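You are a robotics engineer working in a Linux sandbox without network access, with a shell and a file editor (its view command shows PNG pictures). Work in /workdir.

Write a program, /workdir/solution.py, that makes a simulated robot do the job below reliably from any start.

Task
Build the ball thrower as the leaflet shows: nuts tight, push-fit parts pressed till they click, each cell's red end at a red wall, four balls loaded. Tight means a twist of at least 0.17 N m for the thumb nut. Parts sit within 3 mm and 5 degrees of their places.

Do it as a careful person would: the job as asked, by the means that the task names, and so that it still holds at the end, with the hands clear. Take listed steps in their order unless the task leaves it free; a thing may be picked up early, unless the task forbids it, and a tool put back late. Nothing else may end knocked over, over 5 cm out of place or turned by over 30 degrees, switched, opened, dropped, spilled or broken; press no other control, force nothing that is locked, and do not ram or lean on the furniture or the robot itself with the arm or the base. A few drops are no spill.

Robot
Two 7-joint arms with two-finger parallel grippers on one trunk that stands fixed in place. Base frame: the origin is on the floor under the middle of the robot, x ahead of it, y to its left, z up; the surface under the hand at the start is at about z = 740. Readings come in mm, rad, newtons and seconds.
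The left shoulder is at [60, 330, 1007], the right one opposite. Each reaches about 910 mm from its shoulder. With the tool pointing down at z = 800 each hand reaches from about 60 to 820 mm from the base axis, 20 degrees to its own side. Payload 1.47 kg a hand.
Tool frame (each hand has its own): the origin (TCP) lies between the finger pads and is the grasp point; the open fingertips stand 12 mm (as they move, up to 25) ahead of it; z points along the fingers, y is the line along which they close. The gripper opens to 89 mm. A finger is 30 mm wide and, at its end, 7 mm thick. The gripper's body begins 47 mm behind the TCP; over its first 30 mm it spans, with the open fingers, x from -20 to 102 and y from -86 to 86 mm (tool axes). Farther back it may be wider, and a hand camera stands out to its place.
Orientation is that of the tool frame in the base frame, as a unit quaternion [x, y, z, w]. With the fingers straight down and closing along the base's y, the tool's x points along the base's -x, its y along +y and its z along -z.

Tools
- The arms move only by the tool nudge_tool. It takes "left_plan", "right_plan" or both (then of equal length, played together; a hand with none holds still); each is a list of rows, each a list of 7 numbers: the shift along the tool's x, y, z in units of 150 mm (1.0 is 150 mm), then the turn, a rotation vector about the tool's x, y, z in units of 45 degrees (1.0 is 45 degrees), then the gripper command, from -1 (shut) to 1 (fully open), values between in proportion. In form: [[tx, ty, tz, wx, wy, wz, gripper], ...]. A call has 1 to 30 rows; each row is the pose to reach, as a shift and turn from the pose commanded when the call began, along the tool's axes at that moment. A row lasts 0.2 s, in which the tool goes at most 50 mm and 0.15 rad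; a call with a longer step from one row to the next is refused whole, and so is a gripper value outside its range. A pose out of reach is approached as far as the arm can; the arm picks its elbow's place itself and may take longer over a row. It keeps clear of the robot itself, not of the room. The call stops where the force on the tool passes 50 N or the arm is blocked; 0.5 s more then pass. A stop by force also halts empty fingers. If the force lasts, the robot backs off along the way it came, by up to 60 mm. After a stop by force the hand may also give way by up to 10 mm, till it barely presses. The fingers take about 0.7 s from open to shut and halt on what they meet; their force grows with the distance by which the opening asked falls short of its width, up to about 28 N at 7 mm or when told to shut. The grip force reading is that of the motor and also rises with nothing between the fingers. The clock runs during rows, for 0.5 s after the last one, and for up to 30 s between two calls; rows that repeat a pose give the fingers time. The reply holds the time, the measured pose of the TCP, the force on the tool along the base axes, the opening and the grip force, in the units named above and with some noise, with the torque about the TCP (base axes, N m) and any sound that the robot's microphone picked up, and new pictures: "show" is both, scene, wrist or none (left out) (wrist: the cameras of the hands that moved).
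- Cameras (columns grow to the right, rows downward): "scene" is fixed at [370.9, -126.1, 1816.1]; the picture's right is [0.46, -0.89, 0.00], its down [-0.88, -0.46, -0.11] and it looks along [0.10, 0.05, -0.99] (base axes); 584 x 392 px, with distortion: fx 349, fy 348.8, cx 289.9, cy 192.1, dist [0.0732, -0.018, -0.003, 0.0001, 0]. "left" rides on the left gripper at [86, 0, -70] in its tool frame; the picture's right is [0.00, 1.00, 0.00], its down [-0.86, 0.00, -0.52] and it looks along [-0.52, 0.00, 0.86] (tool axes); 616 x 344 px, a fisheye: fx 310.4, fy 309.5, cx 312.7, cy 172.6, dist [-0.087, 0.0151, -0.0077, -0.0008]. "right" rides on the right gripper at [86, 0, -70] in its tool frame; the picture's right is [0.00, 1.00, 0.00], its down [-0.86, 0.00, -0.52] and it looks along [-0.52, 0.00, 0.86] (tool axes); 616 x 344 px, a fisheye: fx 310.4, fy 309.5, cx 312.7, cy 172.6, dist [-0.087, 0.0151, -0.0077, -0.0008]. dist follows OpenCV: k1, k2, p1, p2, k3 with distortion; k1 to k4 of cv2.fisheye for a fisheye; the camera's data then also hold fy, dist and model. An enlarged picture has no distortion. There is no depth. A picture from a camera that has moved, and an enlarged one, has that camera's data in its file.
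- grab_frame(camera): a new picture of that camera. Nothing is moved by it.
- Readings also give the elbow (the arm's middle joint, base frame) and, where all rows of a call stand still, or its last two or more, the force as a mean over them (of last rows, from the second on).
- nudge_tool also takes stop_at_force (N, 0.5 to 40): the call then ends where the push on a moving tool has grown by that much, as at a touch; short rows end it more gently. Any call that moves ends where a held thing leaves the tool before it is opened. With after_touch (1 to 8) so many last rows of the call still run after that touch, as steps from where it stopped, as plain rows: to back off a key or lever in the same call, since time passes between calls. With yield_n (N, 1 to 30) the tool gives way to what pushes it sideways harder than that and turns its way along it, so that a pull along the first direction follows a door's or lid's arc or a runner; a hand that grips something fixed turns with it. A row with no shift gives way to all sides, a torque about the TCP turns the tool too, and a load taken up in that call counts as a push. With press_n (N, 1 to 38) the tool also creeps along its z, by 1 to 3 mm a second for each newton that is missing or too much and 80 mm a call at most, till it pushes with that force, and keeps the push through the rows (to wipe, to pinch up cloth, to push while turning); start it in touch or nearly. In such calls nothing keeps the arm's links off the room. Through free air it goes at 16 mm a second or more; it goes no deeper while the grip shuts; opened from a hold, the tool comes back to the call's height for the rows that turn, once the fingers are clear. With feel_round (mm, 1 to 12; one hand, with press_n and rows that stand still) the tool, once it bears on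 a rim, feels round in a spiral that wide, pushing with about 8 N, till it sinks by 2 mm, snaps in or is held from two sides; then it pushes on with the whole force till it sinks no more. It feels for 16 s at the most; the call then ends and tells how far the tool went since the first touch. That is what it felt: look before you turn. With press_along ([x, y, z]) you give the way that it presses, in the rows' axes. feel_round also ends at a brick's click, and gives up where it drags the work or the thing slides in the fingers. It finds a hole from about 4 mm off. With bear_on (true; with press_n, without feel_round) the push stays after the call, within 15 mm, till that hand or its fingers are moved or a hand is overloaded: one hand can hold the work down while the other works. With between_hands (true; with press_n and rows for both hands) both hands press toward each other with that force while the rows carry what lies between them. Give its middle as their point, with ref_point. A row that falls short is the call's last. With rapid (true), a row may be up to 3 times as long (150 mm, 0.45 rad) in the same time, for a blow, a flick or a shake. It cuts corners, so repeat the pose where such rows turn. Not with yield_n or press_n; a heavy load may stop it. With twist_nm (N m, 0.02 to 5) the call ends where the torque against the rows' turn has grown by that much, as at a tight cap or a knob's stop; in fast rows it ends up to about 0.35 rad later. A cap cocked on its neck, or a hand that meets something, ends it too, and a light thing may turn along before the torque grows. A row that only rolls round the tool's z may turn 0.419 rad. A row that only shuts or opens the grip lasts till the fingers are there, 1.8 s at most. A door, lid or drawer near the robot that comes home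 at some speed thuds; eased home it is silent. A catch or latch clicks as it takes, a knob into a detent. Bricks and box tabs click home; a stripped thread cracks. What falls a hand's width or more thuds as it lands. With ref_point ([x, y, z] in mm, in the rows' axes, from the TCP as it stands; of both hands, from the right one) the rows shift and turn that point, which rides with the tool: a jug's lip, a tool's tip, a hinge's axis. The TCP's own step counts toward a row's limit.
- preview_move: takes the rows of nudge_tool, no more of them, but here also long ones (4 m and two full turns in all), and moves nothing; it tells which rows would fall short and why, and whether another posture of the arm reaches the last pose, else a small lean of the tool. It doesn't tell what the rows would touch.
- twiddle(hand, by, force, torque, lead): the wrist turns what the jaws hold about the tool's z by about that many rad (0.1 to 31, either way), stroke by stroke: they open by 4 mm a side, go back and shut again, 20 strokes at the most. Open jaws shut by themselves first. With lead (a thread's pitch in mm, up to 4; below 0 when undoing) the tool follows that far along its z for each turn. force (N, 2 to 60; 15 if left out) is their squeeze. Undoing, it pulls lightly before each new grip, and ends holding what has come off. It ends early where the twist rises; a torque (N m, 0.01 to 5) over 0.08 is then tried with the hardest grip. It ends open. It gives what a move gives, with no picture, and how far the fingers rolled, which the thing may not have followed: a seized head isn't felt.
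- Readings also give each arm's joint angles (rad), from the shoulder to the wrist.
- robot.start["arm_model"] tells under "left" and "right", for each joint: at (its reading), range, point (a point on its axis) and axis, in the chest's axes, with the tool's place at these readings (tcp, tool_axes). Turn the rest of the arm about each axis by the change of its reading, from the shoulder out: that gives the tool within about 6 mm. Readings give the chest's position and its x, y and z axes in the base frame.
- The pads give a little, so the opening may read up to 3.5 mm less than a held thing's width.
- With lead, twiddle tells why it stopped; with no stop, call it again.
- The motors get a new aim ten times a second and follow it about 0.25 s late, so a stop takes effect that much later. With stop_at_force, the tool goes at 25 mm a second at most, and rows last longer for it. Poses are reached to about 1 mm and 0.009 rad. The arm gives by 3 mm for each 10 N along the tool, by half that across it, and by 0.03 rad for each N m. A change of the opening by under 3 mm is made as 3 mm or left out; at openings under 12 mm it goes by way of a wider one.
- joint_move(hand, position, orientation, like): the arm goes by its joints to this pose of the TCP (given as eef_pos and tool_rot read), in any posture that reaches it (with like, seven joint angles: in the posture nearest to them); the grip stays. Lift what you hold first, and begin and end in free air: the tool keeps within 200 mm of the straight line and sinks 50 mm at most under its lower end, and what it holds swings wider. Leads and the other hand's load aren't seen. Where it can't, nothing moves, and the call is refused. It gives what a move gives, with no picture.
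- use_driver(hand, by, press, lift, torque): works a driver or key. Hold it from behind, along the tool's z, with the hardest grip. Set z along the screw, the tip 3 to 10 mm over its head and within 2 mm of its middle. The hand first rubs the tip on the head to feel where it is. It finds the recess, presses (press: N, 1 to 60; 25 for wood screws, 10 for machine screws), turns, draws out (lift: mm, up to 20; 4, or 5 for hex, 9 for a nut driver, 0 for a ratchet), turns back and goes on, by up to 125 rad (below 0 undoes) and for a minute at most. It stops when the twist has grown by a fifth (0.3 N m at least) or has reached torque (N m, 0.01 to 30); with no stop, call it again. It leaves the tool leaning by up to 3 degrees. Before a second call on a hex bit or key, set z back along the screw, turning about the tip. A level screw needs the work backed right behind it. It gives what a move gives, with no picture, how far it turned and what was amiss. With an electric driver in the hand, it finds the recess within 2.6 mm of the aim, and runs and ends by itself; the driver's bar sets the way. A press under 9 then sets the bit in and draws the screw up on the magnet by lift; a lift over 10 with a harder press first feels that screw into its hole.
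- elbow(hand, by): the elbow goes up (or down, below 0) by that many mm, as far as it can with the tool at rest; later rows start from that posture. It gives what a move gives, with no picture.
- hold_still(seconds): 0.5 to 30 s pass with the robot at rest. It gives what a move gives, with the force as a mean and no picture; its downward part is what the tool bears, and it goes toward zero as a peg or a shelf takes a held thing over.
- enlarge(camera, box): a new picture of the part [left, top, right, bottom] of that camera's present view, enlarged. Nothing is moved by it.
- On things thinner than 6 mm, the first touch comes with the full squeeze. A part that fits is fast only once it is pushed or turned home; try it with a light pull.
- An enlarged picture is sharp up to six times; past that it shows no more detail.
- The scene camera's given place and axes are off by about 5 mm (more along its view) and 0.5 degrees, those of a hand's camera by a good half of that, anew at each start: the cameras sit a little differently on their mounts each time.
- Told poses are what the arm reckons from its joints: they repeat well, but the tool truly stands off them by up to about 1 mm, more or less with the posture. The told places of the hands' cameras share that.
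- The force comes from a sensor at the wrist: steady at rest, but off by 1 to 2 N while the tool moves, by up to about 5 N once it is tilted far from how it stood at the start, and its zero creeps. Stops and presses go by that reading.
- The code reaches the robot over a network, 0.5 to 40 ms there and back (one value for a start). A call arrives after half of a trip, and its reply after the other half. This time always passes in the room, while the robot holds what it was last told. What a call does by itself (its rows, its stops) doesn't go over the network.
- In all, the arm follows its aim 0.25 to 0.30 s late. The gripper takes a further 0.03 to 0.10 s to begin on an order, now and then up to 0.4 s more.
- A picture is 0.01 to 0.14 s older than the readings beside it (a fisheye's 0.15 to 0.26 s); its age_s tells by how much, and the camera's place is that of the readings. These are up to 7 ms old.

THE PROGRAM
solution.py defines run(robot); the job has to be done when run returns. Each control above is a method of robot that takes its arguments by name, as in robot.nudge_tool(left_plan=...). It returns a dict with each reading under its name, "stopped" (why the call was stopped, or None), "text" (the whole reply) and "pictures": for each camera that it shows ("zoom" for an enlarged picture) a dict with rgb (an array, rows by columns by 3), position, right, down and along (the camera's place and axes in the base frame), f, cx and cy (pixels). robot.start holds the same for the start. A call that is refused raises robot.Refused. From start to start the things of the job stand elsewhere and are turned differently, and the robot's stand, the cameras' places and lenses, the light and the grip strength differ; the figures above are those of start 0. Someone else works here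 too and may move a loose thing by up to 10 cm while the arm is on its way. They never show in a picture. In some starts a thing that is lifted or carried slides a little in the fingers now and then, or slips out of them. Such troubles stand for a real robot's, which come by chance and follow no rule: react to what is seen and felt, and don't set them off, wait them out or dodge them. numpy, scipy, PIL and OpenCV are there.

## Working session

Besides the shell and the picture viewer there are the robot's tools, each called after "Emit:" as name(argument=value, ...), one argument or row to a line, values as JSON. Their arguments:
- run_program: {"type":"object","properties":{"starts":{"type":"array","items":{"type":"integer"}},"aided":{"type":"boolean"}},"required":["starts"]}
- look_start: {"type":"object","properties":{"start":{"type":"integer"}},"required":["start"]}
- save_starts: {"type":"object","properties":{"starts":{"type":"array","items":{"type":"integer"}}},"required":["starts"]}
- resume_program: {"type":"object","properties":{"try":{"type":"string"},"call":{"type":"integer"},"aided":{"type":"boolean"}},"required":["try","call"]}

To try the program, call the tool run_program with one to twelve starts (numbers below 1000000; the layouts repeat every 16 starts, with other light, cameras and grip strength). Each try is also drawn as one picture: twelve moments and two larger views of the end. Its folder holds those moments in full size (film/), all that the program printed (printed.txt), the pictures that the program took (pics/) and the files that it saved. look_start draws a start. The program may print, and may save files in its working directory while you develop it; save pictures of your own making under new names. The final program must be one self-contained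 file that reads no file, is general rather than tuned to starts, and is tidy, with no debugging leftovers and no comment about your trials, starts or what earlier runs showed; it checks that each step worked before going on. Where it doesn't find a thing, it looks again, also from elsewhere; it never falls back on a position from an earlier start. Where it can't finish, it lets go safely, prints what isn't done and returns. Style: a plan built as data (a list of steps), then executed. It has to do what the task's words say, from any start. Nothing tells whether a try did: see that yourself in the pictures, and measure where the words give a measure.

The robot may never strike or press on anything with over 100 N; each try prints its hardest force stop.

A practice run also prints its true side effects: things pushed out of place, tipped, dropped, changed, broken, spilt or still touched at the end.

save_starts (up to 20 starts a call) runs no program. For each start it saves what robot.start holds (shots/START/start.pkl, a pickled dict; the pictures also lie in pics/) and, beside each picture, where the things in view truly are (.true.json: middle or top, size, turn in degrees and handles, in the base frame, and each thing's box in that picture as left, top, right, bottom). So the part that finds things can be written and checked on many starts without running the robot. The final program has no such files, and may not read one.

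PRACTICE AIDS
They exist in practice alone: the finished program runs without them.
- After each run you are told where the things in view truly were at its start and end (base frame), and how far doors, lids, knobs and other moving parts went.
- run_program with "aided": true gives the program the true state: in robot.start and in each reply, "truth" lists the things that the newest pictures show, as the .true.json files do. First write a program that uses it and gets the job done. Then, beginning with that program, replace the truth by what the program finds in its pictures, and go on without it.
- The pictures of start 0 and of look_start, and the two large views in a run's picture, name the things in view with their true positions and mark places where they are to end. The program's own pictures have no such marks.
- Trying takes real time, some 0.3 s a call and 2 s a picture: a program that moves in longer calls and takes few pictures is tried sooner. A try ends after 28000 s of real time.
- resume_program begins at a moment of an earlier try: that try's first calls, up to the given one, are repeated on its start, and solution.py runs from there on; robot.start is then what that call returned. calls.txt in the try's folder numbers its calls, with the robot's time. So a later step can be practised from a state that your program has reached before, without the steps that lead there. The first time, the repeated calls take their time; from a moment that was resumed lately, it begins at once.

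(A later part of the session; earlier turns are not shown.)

View /tmp/o.png

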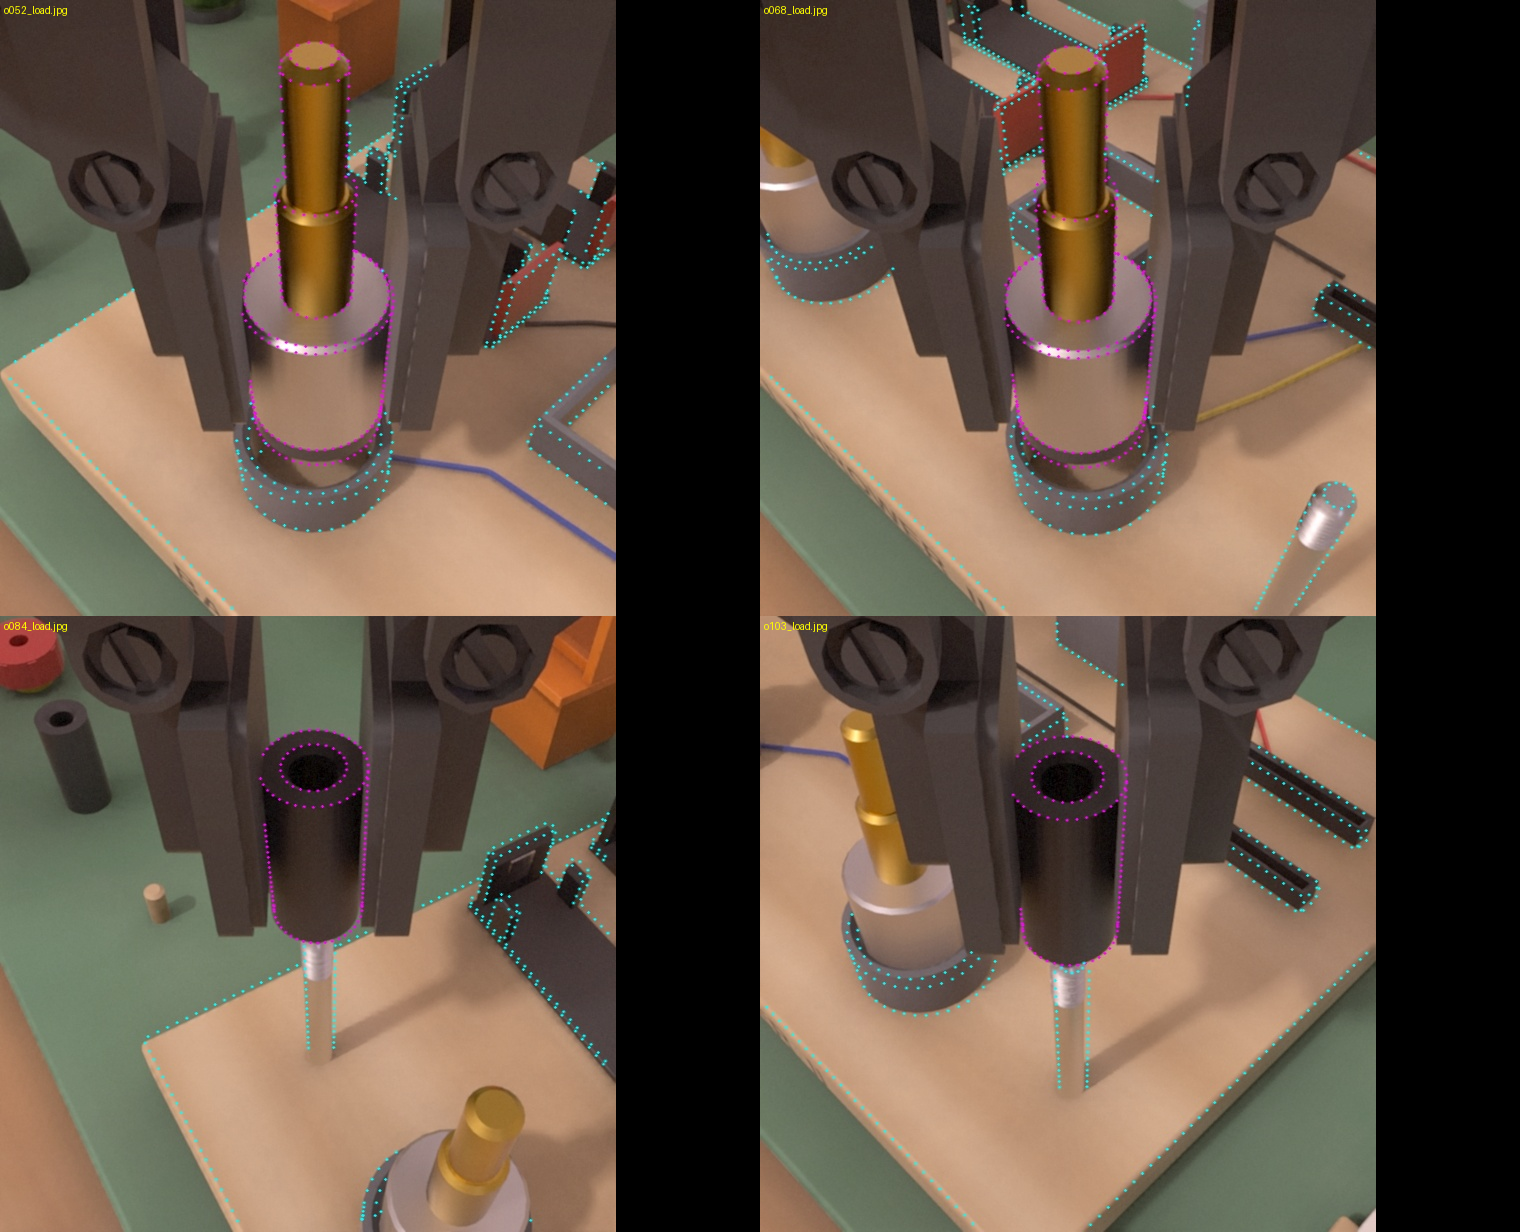

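```bash
cd /workdir && ls -la . src dev && wc -l src/*.py && cat build.sh && cat src/10_geometry.py src/20_shape.py
```

```text
.:
total 136
drwxr-xr-x  8 agent agent   4096 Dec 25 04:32 .
drwxr-xr-x 22 root  root    4096 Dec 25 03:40 ..
-rwxr-xr-x  1 agent agent    204 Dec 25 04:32 build.sh
drwxr-xr-x  3 agent agent   4096 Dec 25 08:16 dev
drwxr-xr-x  2 agent agent   4096 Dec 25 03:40 pics
drwxr-xr-x 39 agent agent   4096 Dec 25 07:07 runs
drwxr-xr-x 28 agent agent   4096 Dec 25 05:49 shots
-rw-r--r--  1 agent agent 101548 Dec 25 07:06 solution.py
drwxr-xr-x  2 agent agent   4096 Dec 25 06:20 src
drwxr-xr-x  3 agent agent   4096 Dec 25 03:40 start0

dev:
total 296
drwxr-xr-x 3 agent agent  4096 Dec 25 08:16 .
drwxr-xr-x 8 agent agent  4096 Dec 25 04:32 ..
-rw-r--r-- 1 agent agent  1763 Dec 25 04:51 D_ball.pk
-rw-r--r-- 1 agent agent  3667 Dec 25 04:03 D_base.pk
-rw-r--r-- 1 agent agent  3551 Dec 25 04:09 D_base2.pk
-rw-r--r-- 1 agent agent  2196 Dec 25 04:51 D_board.pk
-rw-r--r-- 1 agent agent  1881 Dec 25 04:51 D_cell.pk
-rw-r--r-- 1 agent agent  3646 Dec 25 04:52 D_feeder.pk
-rw-r--r-- 1 agent agent  1787 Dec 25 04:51 D_knob.pk
-rw-r--r-- 1 agent agent  1956 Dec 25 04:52 D_motor.pk
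-rw-r--r-- 1 agent agent  1810 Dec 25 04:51 D_nut.pk
-rw-r--r-- 1 agent agent  1632 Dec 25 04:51 D_plate.pk
-rw-r--r-- 1 agent agent  2074 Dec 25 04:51 D_servo.pk
-rw-r--r-- 1 agent agent  1833 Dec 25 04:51 D_spacer.pk
-rw-r--r-- 1 agent agent  1883 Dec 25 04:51 D_tube.pk
-rw-r--r-- 1 agent agent  1633 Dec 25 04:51 D_wheel.pk
-rw-r--r-- 1 agent agent  2859 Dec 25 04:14 colours.py
-rw-r--r-- 1 agent agent   111 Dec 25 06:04 core.py
-rw-r--r-- 1 agent agent   216 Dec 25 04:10 he_l.pk
-rw-r--r-- 1 agent agent   954 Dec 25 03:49 leaf.py
-rwxr-xr-x 1 agent agent   386 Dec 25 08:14 lg.sh
-rw-r--r-- 1 agent agent  2969 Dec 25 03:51 lib0.py
-rw-r--r-- 1 agent agent   921 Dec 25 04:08 loc.py
-rw-r--r-- 1 agent agent  2032 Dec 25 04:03 m_base.py
-rw-r--r-- 1 agent agent   484 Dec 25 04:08 m_base2.py
-rw-r--r-- 1 agent agent   537 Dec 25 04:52 m_base3.py
-rw-r--r-- 1 agent agent  1249 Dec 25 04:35 m_fing.py
-rw-r--r-- 1 agent agent  4909 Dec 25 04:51 m_parts.py
-rw-r--r-- 1 agent agent  4106 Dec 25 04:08 measure.py
-rw-r--r-- 1 agent agent   316 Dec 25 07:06 mkresume.py
-rw-r--r-- 1 agent agent   725 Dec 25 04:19 old_edges.py
-rw-r--r-- 1 agent agent  1304 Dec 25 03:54 ortho.py
-rw-r--r-- 1 agent agent   762 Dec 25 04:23 reach.py
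-rw-r--r-- 1 agent agent   571 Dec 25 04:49 sh.py
drwxr-xr-x 2 agent agent  4096 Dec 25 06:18 src_old
-rw-r--r-- 1 agent agent   543 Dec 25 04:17 t1.py
-rw-r--r-- 1 agent agent  1977 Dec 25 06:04 t10.py
-rw-r--r-- 1 agent agent   929 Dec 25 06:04 t11.py
-rw-r--r-- 1 agent agent  1314 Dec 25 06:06 t12.py
-rw-r--r-- 1 agent agent  1068 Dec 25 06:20 t13.py
-rw-r--r-- 1 agent agent  1310 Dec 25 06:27 t14.py
-rw-r--r-- 1 agent agent  1558 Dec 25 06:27 t15.py
-rw-r--r-- 1 agent agent  1953 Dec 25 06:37 t16.py
-rw-r--r-- 1 agent agent  1131 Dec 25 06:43 t17.py
-rw-r--r-- 1 agent agent   751 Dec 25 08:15 t18.py
-rw-r--r-- 1 agent agent   714 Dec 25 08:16 t19.py
-rw-r--r-- 1 agent agent   607 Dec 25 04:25 t2.py
-rw-r--r-- 1 agent agent   528 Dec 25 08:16 t20.py
-rw-r--r-- 1 agent agent   969 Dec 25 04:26 t3.py
-rw-r--r-- 1 agent agent   741 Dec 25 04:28 t4.py
-rw-r--r-- 1 agent agent  1664 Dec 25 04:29 t5.py
-rw-r--r-- 1 agent agent   747 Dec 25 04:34 t6.py
-rw-r--r-- 1 agent agent   703 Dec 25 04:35 t7.py
-rw-r--r-- 1 agent agent   735 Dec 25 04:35 t8.py
-rw-r--r-- 1 agent agent  1839 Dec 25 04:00 tri.py
-rw-r--r-- 1 agent agent  1191 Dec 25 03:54 viz.py
-rw-r--r-- 1 agent agent   332 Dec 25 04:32 x1.py
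-rw-r--r-- 1 agent agent  4785 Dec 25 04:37 x2.py
-rw-r--r-- 1 agent agent  6531 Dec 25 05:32 x3.py
-rw-r--r-- 1 agent agent  1330 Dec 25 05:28 x4.py
-rw-r--r-- 1 agent agent  6911 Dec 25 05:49 x5.py
-rw-r--r-- 1 agent agent   390 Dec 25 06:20 x6.py
-rw-r--r-- 1 agent agent 10149 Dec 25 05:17 x_blob.py
-rw-r--r-- 1 agent agent  3826 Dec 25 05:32 x_common.py
-rw-r--r-- 1 agent agent  2974 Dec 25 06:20 x_log.py
-rw-r--r-- 1 agent agent  5003 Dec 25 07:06 x_run.py

src:
total 128
drwxr-xr-x 2 agent agent  4096 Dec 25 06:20 .
drwxr-xr-x 8 agent agent  4096 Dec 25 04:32 ..
-rw-r--r-- 1 agent agent   205 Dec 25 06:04 00_head.py
-rw-r--r-- 1 agent agent  2228 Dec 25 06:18 10_geometry.py
-rw-r--r-- 1 agent agent  9384 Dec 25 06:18 20_shape.py
-rw-r--r-- 1 agent agent  6104 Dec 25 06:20 25_parts.py
-rw-r--r-- 1 agent agent  6160 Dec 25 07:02 27_kinds.py
-rw-r--r-- 1 agent agent  5148 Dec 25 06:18 30_view.py
-rw-r--r-- 1 agent agent  4471 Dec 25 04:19 32_fit.py
-rw-r--r-- 1 agent agent  7411 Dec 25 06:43 34_find.py
-rw-r--r-- 1 agent agent 10513 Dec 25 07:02 40_arm.py
-rw-r--r-- 1 agent agent 12513 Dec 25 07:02 50_bench.py
-rw-r--r-- 1 agent agent 11275 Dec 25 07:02 55_moves.py
-rw-r--r-- 1 agent agent 18159 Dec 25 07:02 60_work.py
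   10 src/00_head.py
   72 src/10_geometry.py
  189 src/20_shape.py
  128 src/25_parts.py
  123 src/27_kinds.py
   92 src/30_view.py
   77 src/32_fit.py
  131 src/34_find.py
  213 src/40_arm.py
  244 src/50_bench.py
  199 src/55_moves.py
  392 src/60_work.py
 1870 total
#!/bin/bash
cd /workdir; cat src/[0-9]*.py "$@" | python3 -c "import sys; print(sys.stdin.read().rstrip())" > solution.py; python3 -c "import ast;ast.parse(open('solution.py').read())"; wc -l solution.py
# ---------------------------------------------------------------- geometry

X, Y, Z = np.eye(3)


def unit(v):
    return v / (np.linalg.norm(v, axis=-1, keepdims=True) + 1e-12)


def dot(a, b):
    return (a * b).sum(-1)


def turn(axis, degrees):
    return Rotation.from_rotvec(np.asarray(axis, float) * np.radians(degrees)).as_matrix()


def angle_between(a, b):
    return np.degrees(np.arccos(np.clip(dot(unit(a), unit(b)), -1, 1)))


def wrap(degrees, period=360.0):
    return (degrees + period / 2) % period - period / 2


class Pose:
    """A frame, or an array of frames: its origin p (mm) and its axes, the columns of R."""

    def __init__(self, p=(0, 0, 0), R=np.eye(3)):
        self.p, self.R = np.array(p, float), np.array(R, float)

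    @staticmethod
    def stack(poses):
        return Pose([pose.p for pose in poses], [pose.R for pose in poses])

    def __getitem__(self, index):
        return Pose(self.p[index], self.R[index])

    def __mul__(self, other):
        return Pose((self.R @ other.p[..., None])[..., 0] + self.p, self.R @ other.R)

    def __call__(self, points):
        return np.asarray(points, float) @ self.R.T + self.p

    def inverse(self):
        return Pose(-self.R.T @ self.p, self.R.T)

    def shifted(self, by):
        return Pose(self.p + by, self.R)

    def raised(self, by):
        return self.shifted(by * Z)

    def changed(self, six, about):
        """Shifted by six[:3] and turned by six[3:] (rad) about a point, in the outer axes."""
        R = cv2.Rodrigues(np.asarray(six[3:], float))[0]
        return Pose(R @ (self.p - about) + about + six[:3], R @ self.R)

    def blend(self, other, share):
        spin = Rotation.from_matrix(self.R.T @ other.R).as_rotvec()
        return Pose(self.p + share * (other.p - self.p), self.R @ Rotation.from_rotvec(share * spin).as_matrix())

    def gap(self, other):
        """The distance (mm) and the angle (degrees) to another frame."""
        cosine = (np.trace(self.R.T @ other.R) - 1) / 2
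        return float(np.linalg.norm(self.p - other.p)), float(np.degrees(np.arccos(np.clip(cosine, -1, 1))))

    @property
    def heading(self):
        return float(np.degrees(np.arctan2(self.R[1, 0], self.R[0, 0])))


# ---------------------------------------------------------------- shapes

class Shape:
    """A part as boxes and turned bodies: its edges, its coloured skin and the room that it fills."""

    def __init__(self, step=2.0):
        self.step = step
        self.edges, self.skin, self.cones, self.boxes, self.tubes, self.balls = [], [], [], [], [], []

    def count(self, length, least=1):
        return max(least, int(length / self.step + 0.4137))

    def line(self, a, b):
        a, b = np.array(a, float), np.array(b, float)
        n = self.count(np.linalg.norm(b - a))
        points = a + np.outer((np.arange(n) + 0.5) / n, b - a)
        self.edges.append(np.hstack([points, np.tile(unit(b - a), (n, 1))]))
        return self

    def rectangle(self, x0, x1, y0, y1, z):
        corners = [(x0, y0, z), (x1, y0, z), (x1, y1, z), (x0, y1, z)]
        for a, b in zip(corners, corners[1:] + corners[:1]):
            self.line(a, b)
        return self

    def spokes(self, radius):
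        n = self.count(2 * np.pi * radius, 12)
        a = (np.arange(n) + 0.5) * 2 * np.pi / n
        return np.stack([np.cos(a), np.sin(a), 0 * a], 1)

    def circle(self, radius, z, at=(0, 0)):
        out = self.spokes(radius)
        self.edges.append(np.hstack([out * radius + [*at, z], np.cross(Z, out)]))
        return self

    def cover(self, points, normals, colour):
        self.skin.append((points, np.broadcast_to(normals, points.shape), colour))

    def box(self, x0, x1, y0, y1, z0, z1, colour, edges="tsb"):
        """edges: which of the top, side and bottom edges can be seen."""
        low, high = np.array([x0, y0, z0], float), np.array([x1, y1, z1], float)
        if "t" in edges:
            self.rectangle(x0, x1, y0, y1, z1)
        if "b" in edges:
            self.rectangle(x0, x1, y0, y1, z0)
        if "s" in edges:
            for x, y in itertools.product((x0, x1), (y0, y1)):
                self.line((x, y, z0), (x, y, z1))
        ticks = []
        for a, b in zip(low, high):
            n = self.count(b - a)
            ticks.append(a + (b - a) * (np.arange(n) + 0.5) / n)
        for axis, (sign, level) in itertools.product(range(3), ((-1, low), (1, high))):
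            face = [[level[i]] if i == axis else ticks[i] for i in range(3)]
            self.cover(np.stack(np.meshgrid(*face), -1).reshape(-1, 3), sign * np.eye(3)[axis], colour)
        self.boxes.append((low, high))
        return self

    def pocket(self, x0, x1, y0, y1, z0, z1, wall, colour):
        """Four walls round a hollow."""
        self.box(x0, x0 + wall, y0, y1, z0, z1, colour, "").box(x1 - wall, x1, y0, y1, z0, z1, colour, "")
        self.box(x0, x1, y0, y0 + wall, z0, z1, colour, "").box(x0, x1, y1 - wall, y1, z0, z1, colour, "")
        for x, y in itertools.product((x0, x1), (y0, y1)):
            self.line((x, y, z0), (x, y, z1))
        return self.rectangle(x0, x1, y0, y1, z0).rectangle(x0, x1, y0, y1, z1)

    def lathe(self, outline, colour, at=(0, 0), bore=0.0, rims=None, clear=False):
        """A turned body. outline: (radius, z) from the bottom up; rims: which of its corners show as edges."""
        outline, centre = np.array(outline, float), np.array([*at, 0.0])
        for i in range(len(outline)) if rims is None else rims:
            self.circle(*outline[i], at)
        path = np.vstack([(bore, outline[0, 1]), outline, (bore, outline[-1, 1])])
        for a, b in zip(path, path[1:]):
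            n = self.count(np.linalg.norm(b - a))
            nr, nz = unit(np.array([b[1] - a[1], a[0] - b[0]]))
            for radius, z in a + np.outer((np.arange(n) + 0.5) / n, b - a):
                out = self.spokes(radius)
                self.cover(centre + out * radius + z * Z, out * nr + nz * Z, colour)
                if b[1] - a[1] > 1.6:
                    self.cones.append((*at, z, radius, (b[0] - a[0]) / (b[1] - a[1])))
        for a, b in zip(outline, outline[1:]):
            cuts = np.linspace(a, b, int(abs(b[0] - a[0]) / 1.5) + 2)
            for (r0, z0), (r1, z1) in zip(cuts, cuts[1:]):
                self.tubes.append((*at, z0, z1, min(r0, r1), bore, clear))
        return self

    def sphere(self, radius, colour):
        a = np.linspace(0.1, np.pi - 0.1, 13)
        self.lathe(np.stack([radius * np.sin(a), -radius * np.cos(a)], 1), colour, rims=())
        self.cones = []
        self.balls.append(radius)
        return self

    def done(self):
        self.edges = np.vstack(self.edges) if self.edges else np.zeros((0, 6))
        self.cones = np.array(self.cones).reshape(-1, 5)
        self.points = np.vstack([s[0] for s in self.skin])
        self.normals = np.vstack([s[1] for s in self.skin])
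        self.colours = np.concatenate([np.full(len(s[0]), s[2]) for s in self.skin])
        self.boxes, self.tubes = np.array(self.boxes).reshape(-1, 2, 3), np.array(self.tubes).reshape(-1, 7)
        self.low, self.high = self.points.min(0), self.points.max(0)
        self.middle, self.radius = (self.low + self.high) / 2, np.linalg.norm(self.high - self.low) / 2
        return self

    def corners(self, margin=0.0):
        return np.array(list(itertools.product(*zip(self.low - margin, self.high + margin))))

    def distance(self, points):
        """How far each of the points (in the shape's frame) is from the solid; below 0 inside it."""
        q = points[:, None]
        x, y, z0, z1, radius, bore, _ = self.tubes.T
        r = np.hypot(q[..., 0] - x, q[..., 1] - y)
        off_tubes = np.stack([np.maximum(r - radius, np.where(bore > 0, bore - r, -radius)),
                              np.maximum(z0 - q[..., 2], q[..., 2] - z1)], -1)
        off_boxes = np.maximum(self.boxes[:, 0] - q, q - self.boxes[:, 1])
        return np.hstack([np.linalg.norm(np.maximum(off, 0), axis=-1) + np.minimum(off.max(-1), 0)
                          for off in (off_tubes, off_boxes)]).min(1)

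    def hides(self, points, eye, play=0.15):
        """Which of the points (in the shape's frame) it hides from the eye."""
        q, way = points[:, None], (eye - points)[:, None] + 1e-9
        a, b = (self.boxes[:, 0] + play - q) / way, (self.boxes[:, 1] - play - q) / way
        gone = (np.maximum(np.minimum(a, b).max(-1), 0) < np.minimum(np.maximum(a, b).min(-1), 1)).any(1)
        x, y, z0, z1, radius, bore, clear = self.tubes.T
        a, b = (z0 + play / 3 - q[..., 2]) / way[..., 2], (z1 - play / 3 - q[..., 2]) / way[..., 2]
        first, last = np.maximum(np.minimum(a, b), 0), np.minimum(np.maximum(a, b), 1)
        dx, dy, wx, wy = q[..., 0] - x, q[..., 1] - y, way[..., 0], way[..., 1]
        closest = np.clip(-(dx * wx + dy * wy) / (wx * wx + wy * wy), first, last)
        least, r0, r1 = (np.hypot(dx + t * wx, dy + t * wy) for t in (closest, first, last))
        return gone | ((first < last) & (least < radius - play) & (np.maximum(r0, r1) > bore + play) & (clear == 0)).any(1)

    def outline(self, eye):
        """Points and tangents of the edges and of the round bodies' contours, and which of them exist."""
        found, real = [self.edges], [np.ones(len(self.edges), bool)]
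        x, y, z, radius, slope = self.cones.T
        cosine = (radius + slope * (eye[2] - z)) / (np.hypot(eye[0] - x, eye[1] - y) + 1e-6)
        for side in (-1, 1):
            a = np.arctan2(eye[1] - y, eye[0] - x) + side * np.arccos(np.clip(cosine, -1, 1))
            out = np.stack([np.cos(a), np.sin(a), 0 * a], 1)
            found.append(np.hstack([self.cones[:, :3] + out * radius[:, None], unit(out * slope[:, None] + Z)]))
            real.append(abs(cosine) < 0.98)
        for radius in self.balls:
            far, way = np.linalg.norm(eye), unit(eye)
            across = unit(np.cross(way, [0.6, 0.8, 0.0]))
            out = self.spokes(radius) @ np.array([across, np.cross(way, across), way])
            ring = way * radius ** 2 / far + out * radius * np.sqrt(1 - (radius / far) ** 2)
            found.append(np.hstack([ring, np.cross(way, out)]))
            real.append(np.ones(len(out), bool))
        found = np.vstack(found)
        return found[:, :3], found[:, 3:], np.concatenate(real)


class Assembly:
    """Shapes that are fixed to each other, as far as fitting them to a picture goes."""

    def __init__(self, members):
        self.members, self.middle = members, members[0][0].middle

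    def hides(self, points, eye):
        return hidden(points, eye, self.members)

    def outline(self, eye):
        found = []
        for shape, pose in self.members:
            points, tangents, real = shape.outline(pose.inverse()(eye))
            found.append((pose(points), tangents @ pose.R.T, real))
        return [np.concatenate(each) for each in zip(*found)]


def hidden(points, eye, solids):
    """Which points the solids, pairs of a shape and its pose, hide from the eye."""
    gone = np.zeros(len(points), bool)
    for shape, pose in solids:
        back = pose.inverse()
        gone[~gone] = shape.hides(back(points[~gone]), back(eye))
    return gone


def clearance(points, solids, enough=8.0):
    """The least distance from the points to the solids."""
    least = enough
    for shape, pose in solids:
        local = pose.inverse()(points)
        near = local[((local > shape.low - least) & (local < shape.high + least)).all(1)]
        if len(near):
            least = min(least, shape.distance(near).min())
    return least
```

```bash
cd /workdir && cat src/25_parts.py src/27_kinds.py
```

```text
# ---------------------------------------------------------------- the kit's shapes (mm)
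# Each has its origin under its middle. The base's x runs along the clamp plate, its y to the back.

ANY, WOOD, GREY, DARK, WHITE, RED, ORANGE, YELLOW, LIME, TEAL, BLUE, MAT = range(12)
DECK = 18.0     # the top of the base, over the mat
TABLE = 740.0   # the top of the table, over the floor


def base_shape():
    s = Shape(2.5).box(-119.3, 119.3, -84.5, 84.5, 3, DECK, WOOD, "t")
    for side in (-1, 1):
        cup = (side * 47.5, -50)
        s.lathe([(16, DECK), (16, 29.2)], GREY, cup, bore=12.6).circle(13.7, 29.2, cup).circle(12.6, DECK, cup)
        s.lathe([(2.9, DECK), (2.9, 63.9), (2, 65.1)], ANY, (side * 96, -50), rims=(2,))
    s.pocket(-18.45, 18.45, -12.45, 24.45, DECK, 26.55, 3.2, GREY).rectangle(-15.25, 15.25, -9.25, 21.25, DECK)
    s.pocket(-14.25, 14.25, 52.5, 70.55, DECK, 51.5, 2.5, GREY).rectangle(-12.7, 12.7, 54, 69, 51.5)
    s.box(57.3, 98.7, 48.2, 54.2, DECK, 23.85, DARK).box(54.85, 101.15, 21.8, 27.8, DECK, 23.85, DARK)
    for y in (16, 56):
        s.box(-114, -42, y - 12, y + 12, DECK, 19.55, DARK, "tb")
        s.box(-114.1, -111.2, y - 9, y + 9, 19.55, 36.8, DARK, "ts").box(-44.7, -41.9, y - 9, y + 9, 19.55, 36.8, RED, "ts")
        for x, (a, b) in itertools.product((-102, -54), ((-12, -9.6), (9.6, 12))):
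            s.box(x - 3, x + 3, y + a, y + b, 19.55, 30.8, DARK, "ts")
    return s.done()


def motor_shape():
    s = Shape(1.5).lathe([(12.1, 0), (12.1, 4.8)], DARK).lathe([(12.1, 4.8), (12.1, 30.3), (11.3, 31)], ANY, rims=(1, 2))
    s.lathe([(5.5, 31), (5.5, 49.6), (4.2, 50.8)], YELLOW, rims=(0, 1))
    return s.lathe([(4, 50.8), (4, 65.8), (2.8, 67)], YELLOW, rims=(1, 2)).done()


def spacer_shape():
    return Shape(1.2).lathe([(7.5, 0), (7.5, 31.2)], DARK, bore=3.3).circle(4.55, 31.2).circle(4.55, 0).done()


def plate_shape():
    s = Shape(2.5).box(-109, 109, -21, 21, 0.3, 4.7, WHITE)
    for side, z in itertools.product((-1, 1), (0.3, 4.7)):
        s.circle(6.8, z, (side * 47.5, 0)).circle(3.8, z, (side * 96, 0))
    return s.done()


def nut_shape():
    s = Shape(1.2).lathe([(7.5, 0), (7.5, 4.7)], ANY, bore=3.2, rims=(0,))
    return s.lathe([(12.5, 4.7), (12.5, 14.75)], RED, bore=3.2).circle(3.3, 14.75).done()


def wheel_shape():
    s = Shape(2).lathe([(25.8, 0), (28, 2.7), (28, 18.9), (25.8, 21.6)], DARK, bore=20.8, rims=(1, 2, 3))
    s.lathe([(20.8, 0), (20.8, 21.6)], YELLOW, bore=4.2)
    return s.circle(19.35, 21.6).circle(8, 21.8).circle(5.45, 21.8).done()


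def cell_shape():
    """Its z runs along it, from its middle to the red end."""
    s = Shape(1.5).lathe([(8.6, -32.1), (9.15, -31.55), (9.15, 21)], TEAL, rims=(0, 2)).circle(5.05, -32.3)
    return s.lathe([(9.15, 21), (9.15, 31.55), (8.6, 32.1)], RED, rims=(1,)).done()


def board_shape():
    s = Shape(1.5).box(-23, 23, -15, 15, 8.2, 9.6, RED)
    s.box(-19.1, 19.1, 11.8, 14.5, 0, 8.2, DARK, "sb").box(-21.55, 21.55, -14.5, -11.8, 0, 8.2, DARK, "sb")
    s.box(-22, -8, -14, 14, 9.6, 21.6, DARK).box(3.55, 16.45, -6.45, 6.45, 9.6, 17.6, ANY)
    return s.lathe([(3, 17.6), (3, 29.4), (2, 30.4)], ANY, (10, 0), rims=(1, 2)).done()


def knob_shape():
    return Shape(1.2).lathe([(9.55, 0), (9.55, 15.9), (8.4, 17)], WHITE).done()


def servo_shape():
    s = Shape(1.2).box(-11.5, 11.5, -6, 6, 0, 22, BLUE)
    s.box(-16, -11.5, -6, 6, 16, 17.8, BLUE).box(11.5, 16, -6, 6, 16, 17.8, BLUE)
    s.lathe([(5.8, 22), (5.8, 26.2)], BLUE, (-5.5, 0)).lathe([(3.5, 26.2), (3.5, 30.7)], WHITE, (-5.5, 0))
    return s.box(-2.5, 18.5, -2.5, 2.5, 29.2, 30.6, WHITE, "t").done()


def feeder_shape():
    s = Shape(2.5).box(-15, 15, -15, 15, 0, 36.5, ORANGE, "sb").box(-25, 25, -28, 24.8, 36.5, 39, ORANGE)
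    s.box(-25, -21.6, -18, 24.8, 39, 83.4, ORANGE, "ts").box(21.6, 25, -18, 24.8, 39, 83.4, ORANGE, "ts")
    s.box(-21.6, 21.6, 21.8, 24.8, 39, 50.2, ORANGE, "t").box(-21.6, 21.6, 21.8, 24.8, 64, 83.4, ORANGE, "tb")
    s.lathe([(26.95, 83.4), (26.95, 89.4)], ORANGE, bore=21.3, rims=(0,))
    return s.lathe([(26.95, 89.4), (26.95, 99.4)], ORANGE, bore=23.9, rims=(1,)).circle(25.4, 99.4).circle(23.9, 89.4).done()


def tube_shape():
    s = Shape(2.5).lathe([(23.55, 0), (23.55, 99.5)], ANY, bore=21.3, rims=(0,), clear=True)
    return s.lathe([(24.4, 99.5), (28.95, 119.5)], BLUE, bore=21.3).circle(21.1, 99.5).circle(26.65, 119.5).done()


def ball_shape():
    """Its origin is its middle."""
    return Shape(2).sphere(20, LIME).done()


def finger_reach(opening):
    """How far the fingertips stand ahead of the TCP at that opening."""
    return np.sqrt(55 ** 2 - (opening / 2 - 8.9) ** 2) - 30


@functools.lru_cache(maxsize=None)
def hand_shape(opening, whole=True):
    """The gripper in the tool frame: its fingers, and if whole also the links, the body and the camera."""
    s, tip, half = Shape(3 if whole else 1.2), finger_reach(opening), opening / 2
    knee = 86 - 0.36 * (89 - opening)
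    for side in (-1, 1):
        def piece(width, y0, y1, z0, z1):
            s.box(-width, width, *sorted((side * y0, side * y1)), z0, z1, DARK, "")

        piece(15.6, half + 0.1, half + 6.5, tip - 37, tip - 0.6)
        piece(8, half + 6.5, half + 13.5, tip - 37, tip - 8)
        piece(13, half + 3, half + 18, tip - 60, tip - 37)
        if whole:
            piece(10, half + 18, half + 27, tip - 70, tip - 47)
            piece(10, half + 27, half + 37, tip - 75, tip - 55)
            piece(8, 40, knee, tip - 90, tip - 62)
        s.line((-15, side * half, tip - 33), (-15, side * half, tip - 3))
        s.line((-13, side * half, tip - 0.6), (13, side * half, tip - 0.6))
        for y in (1.85, 6.6):
            s.line((16.45, side * (half + y), tip - 35), (16.45, side * (half + y), tip - 4))
        s.line((15.3, side * (half + 2), tip - 0.45), (15.3, side * (half + 6.4), tip - 0.45))
    if whole:
        s.step = 6
        s.box(-21, 31, -51, 51, -80, -45, WHITE, "").box(-55, 38, -51, 51, -160, -78, WHITE, "")
        s.box(73, 111, -16, 16, -100, -61, DARK, "").box(38, 80, -7, 7, -125, -88, DARK, "")
    return s.done()


@dataclass(frozen=True)
class Grip:
    """The pads close on the point, width apart, along the part's y turned by spin; their tips pass it by one of depths."""
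    width: float
    point: tuple
    depths: tuple
    spin: float = 0


@dataclass(eq=False)
class Kind:
    """A kind of part. Its first grip is the one to fit it with; the others serve to stand it up."""
    name: str
    shape: Shape
    colour: int
    usual: float               # the share of its edges that a good picture bears out
    grips: tuple = ()
    period: float = 0          # the turn about its z after which it looks the same; 0 if it is round
    reversible: bool = False   # whether it looks the same upside down

    @property
    def upright(self):
        """How it is turned in the thrower, against the base."""
        return turn(Y, 90) if self is CELL else np.eye(3)

    @property
    def coloured(self):
        """The middle of the skin that has its main colour."""
        return self.shape.points[self.shape.colours == self.colour].mean(0)

    def tilt(self, R):
        """How far that turn tips it from how it is in the thrower (degrees)."""
        tilt = abs(angle_between(R[2], Z) - angle_between(self.upright[2], Z))
        return 0.0 if self is BALL else min(tilt, 180 - tilt) if self.reversible else tilt

    def likenesses(self, pose):
        """The poses in which it looks as it does at this one."""
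        poses = [pose * Pose(R=turn(Z, spin)) for spin in np.arange(0, 360, self.period or 15)]
        return poses + [each * self.reversal for each in poses if self.reversible]

    @property
    def reversal(self):
        return Pose(2 * self.shape.middle * Z, turn(X, 180))

    def nearest(self, pose, other):
        """Of the poses in which it looks as it does at pose, the one nearest to the other."""
        if self.reversible and pose.R[:, 2] @ other.R[:, 2] < 0:
            pose = pose * self.reversal
        R = pose.R.T @ other.R
        spin = np.degrees(np.arctan2(R[1, 0] - R[0, 1], R[0, 0] + R[1, 1]))
        return pose * Pose(R=R if self is BALL else turn(Z, spin - wrap(spin, self.period) if self.period else spin))


BASE = Kind("base", base_shape(), WOOD, 0.55, period=360)
PLATE = Kind("clamp plate", plate_shape(), WHITE, 0.7, (Grip(42, (0, 0, 2.5), (7, 4, 1.5)),), 180, True)
FEEDER = Kind("feeder", feeder_shape(), ORANGE, 0.6,
              (Grip(54, (0, 0, 91), (10, 6)), Grip(54, (0, 0, 91), (10, 6), 90),
               Grip(30, (0, 0, 22), (10, 6)), Grip(30, (0, 0, 22), (10, 6), 90)), 360)
TUBE = Kind("tube", tube_shape(), BLUE, 0.68,
            (Grip(58, (0, 0, 117.5), (14, 10)), Grip(47, (0, 0, 75), (10, 6)), Grip(47, (0, 0, 25), (10, 6))))
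WHEEL = Kind("flywheel", wheel_shape(), YELLOW, 0.5, (Grip(56, (0, 0, 10.8), (7.5, 4, 1)),), reversible=True)
BALL = Kind("ball", ball_shape(), LIME, 0.7, (Grip(40, (0, 0, 0), (8, 5)),))
CELL = Kind("cell", cell_shape(), TEAL, 0.7, (Grip(18.3, (0, 0, 0), (6, 3, 1)), Grip(18.3, (0, 0, 15), (6, 3)),
                                              Grip(18.3, (0, 0, -15), (6, 3))))
BOARD = Kind("control board", board_shape(), RED, 0.5, (Grip(30, (0, 0, 9), (2,)), Grip(46, (0, 0, 9), (6, 3), 90)), 360)
MOTOR = Kind("motor", motor_shape(), YELLOW, 0.52, (Grip(24, (0, 0, 22), (8, 5, 2)),))
SERVO = Kind("servo", servo_shape(), BLUE, 0.55,
             (Grip(12, (-2, 0, 21), (3.5, 1)), Grip(12, (0, 0, 13), (5, 2)), Grip(32, (0, 0, 17), (5, 2), 90)), 360)
NUT = Kind("thumb nut", nut_shape(), RED, 0.65, (Grip(25, (0, 0, 9.7), (6, 3, 1)),))
KNOB = Kind("knob", knob_shape(), WHITE, 0.5, (Grip(19.1, (0, 0, 11), (6, 3)), Grip(19.1, (0, 0, 8), (3, 1))))
SPACER = Kind("spacer", spacer_shape(), DARK, 0.66, (Grip(15, (0, 0, 22), (10, 5, 2)),), reversible=True)
KINDS = (BASE, PLATE, FEEDER, TUBE, WHEEL, BALL, CELL, BOARD, MOTOR, SERVO, NUT, KNOB, SPACER)  # the largest first


# ---------------------------------------------------------------- the leaflet

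@dataclass(eq=False)
class Step:
    """One part to fit, and its place on the base."""
    name: str
    kind: Kind
    place: tuple
    finish: str          # how it gets home: it rests, is screwed, is pushed in the grip, is pressed by the fingertips, or drops
    entry: float = 0     # how far over its place it first meets its seat
    inside: float = 15   # below this height it has found its way in
    top: tuple = ()      # where fingertips can press on it: x and z from its place, and how far apart they are
    fall: float = 0      # how far over its place it is let go

    @property
    def seat(self):
        return Pose(self.place, self.kind.upright)

    @property
    def handover(self):
        return self.seat.raised(self.fall)


TIGHT = 0.28   # N m, with some to spare over what the thumb nuts need

PLAN = [
    Step("left motor", MOTOR, (-47.5, -50, DECK), "rest", 12, 3),
    Step("right motor", MOTOR, (47.5, -50, DECK), "rest", 12, 3),
    Step("left spacer", SPACER, (-96, -50, DECK), "rest", 47, 3),
    Step("right spacer", SPACER, (96, -50, DECK), "rest", 47, 3),
    Step("clamp plate", PLATE, (0, -50, 49), "rest", 36, 2.5),
    Step("left thumb nut", NUT, (-96, -50, 54), "screw", 11, 8.3),
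    Step("right thumb nut", NUT, (96, -50, 54), "screw", 11, 8.3),
    Step("left flywheel", WHEEL, (-47.5, -50, 67), "push", 18, 8, (0, 21.6, 36)),
    Step("right flywheel", WHEEL, (47.5, -50, 67), "push", 18, 8, (0, 21.6, 36)),
    Step("front cell", CELL, (-78, 16, 29), "push", 17, 7.5, (0, 9.2, 0)),
    Step("back cell", CELL, (-78, 56, 29), "push", 17, 7.5, (0, 9.2, 0)),
    Step("control board", BOARD, (78, 38, DECK), "push", 6, 3.5, (10, 30.4, 0)),
    Step("knob", KNOB, (88, 38, 36.5), "push", 12, 6, (0, 17, 0)),
    Step("servo", SERVO, (0, 61.5, 43), "push", 9, 5, (-2, 30.7, 0)),
    Step("feeder", FEEDER, (0, 6, DECK), "press", 9, 5, (0, 99.4, 43)),
    Step("tube", TUBE, (0, 6, 107.9), "press", 10, 6, (0, 119.5, 46)),
    Step("first ball", BALL, (0, 6, 77), "drop", fall=162),
    Step("second ball", BALL, (0, 6, 117), "drop", fall=122),
    Step("third ball", BALL, (0, 6, 157), "drop", fall=82),
    Step("fourth ball", BALL, (0, 6, 197), "drop", fall=42),
]
```

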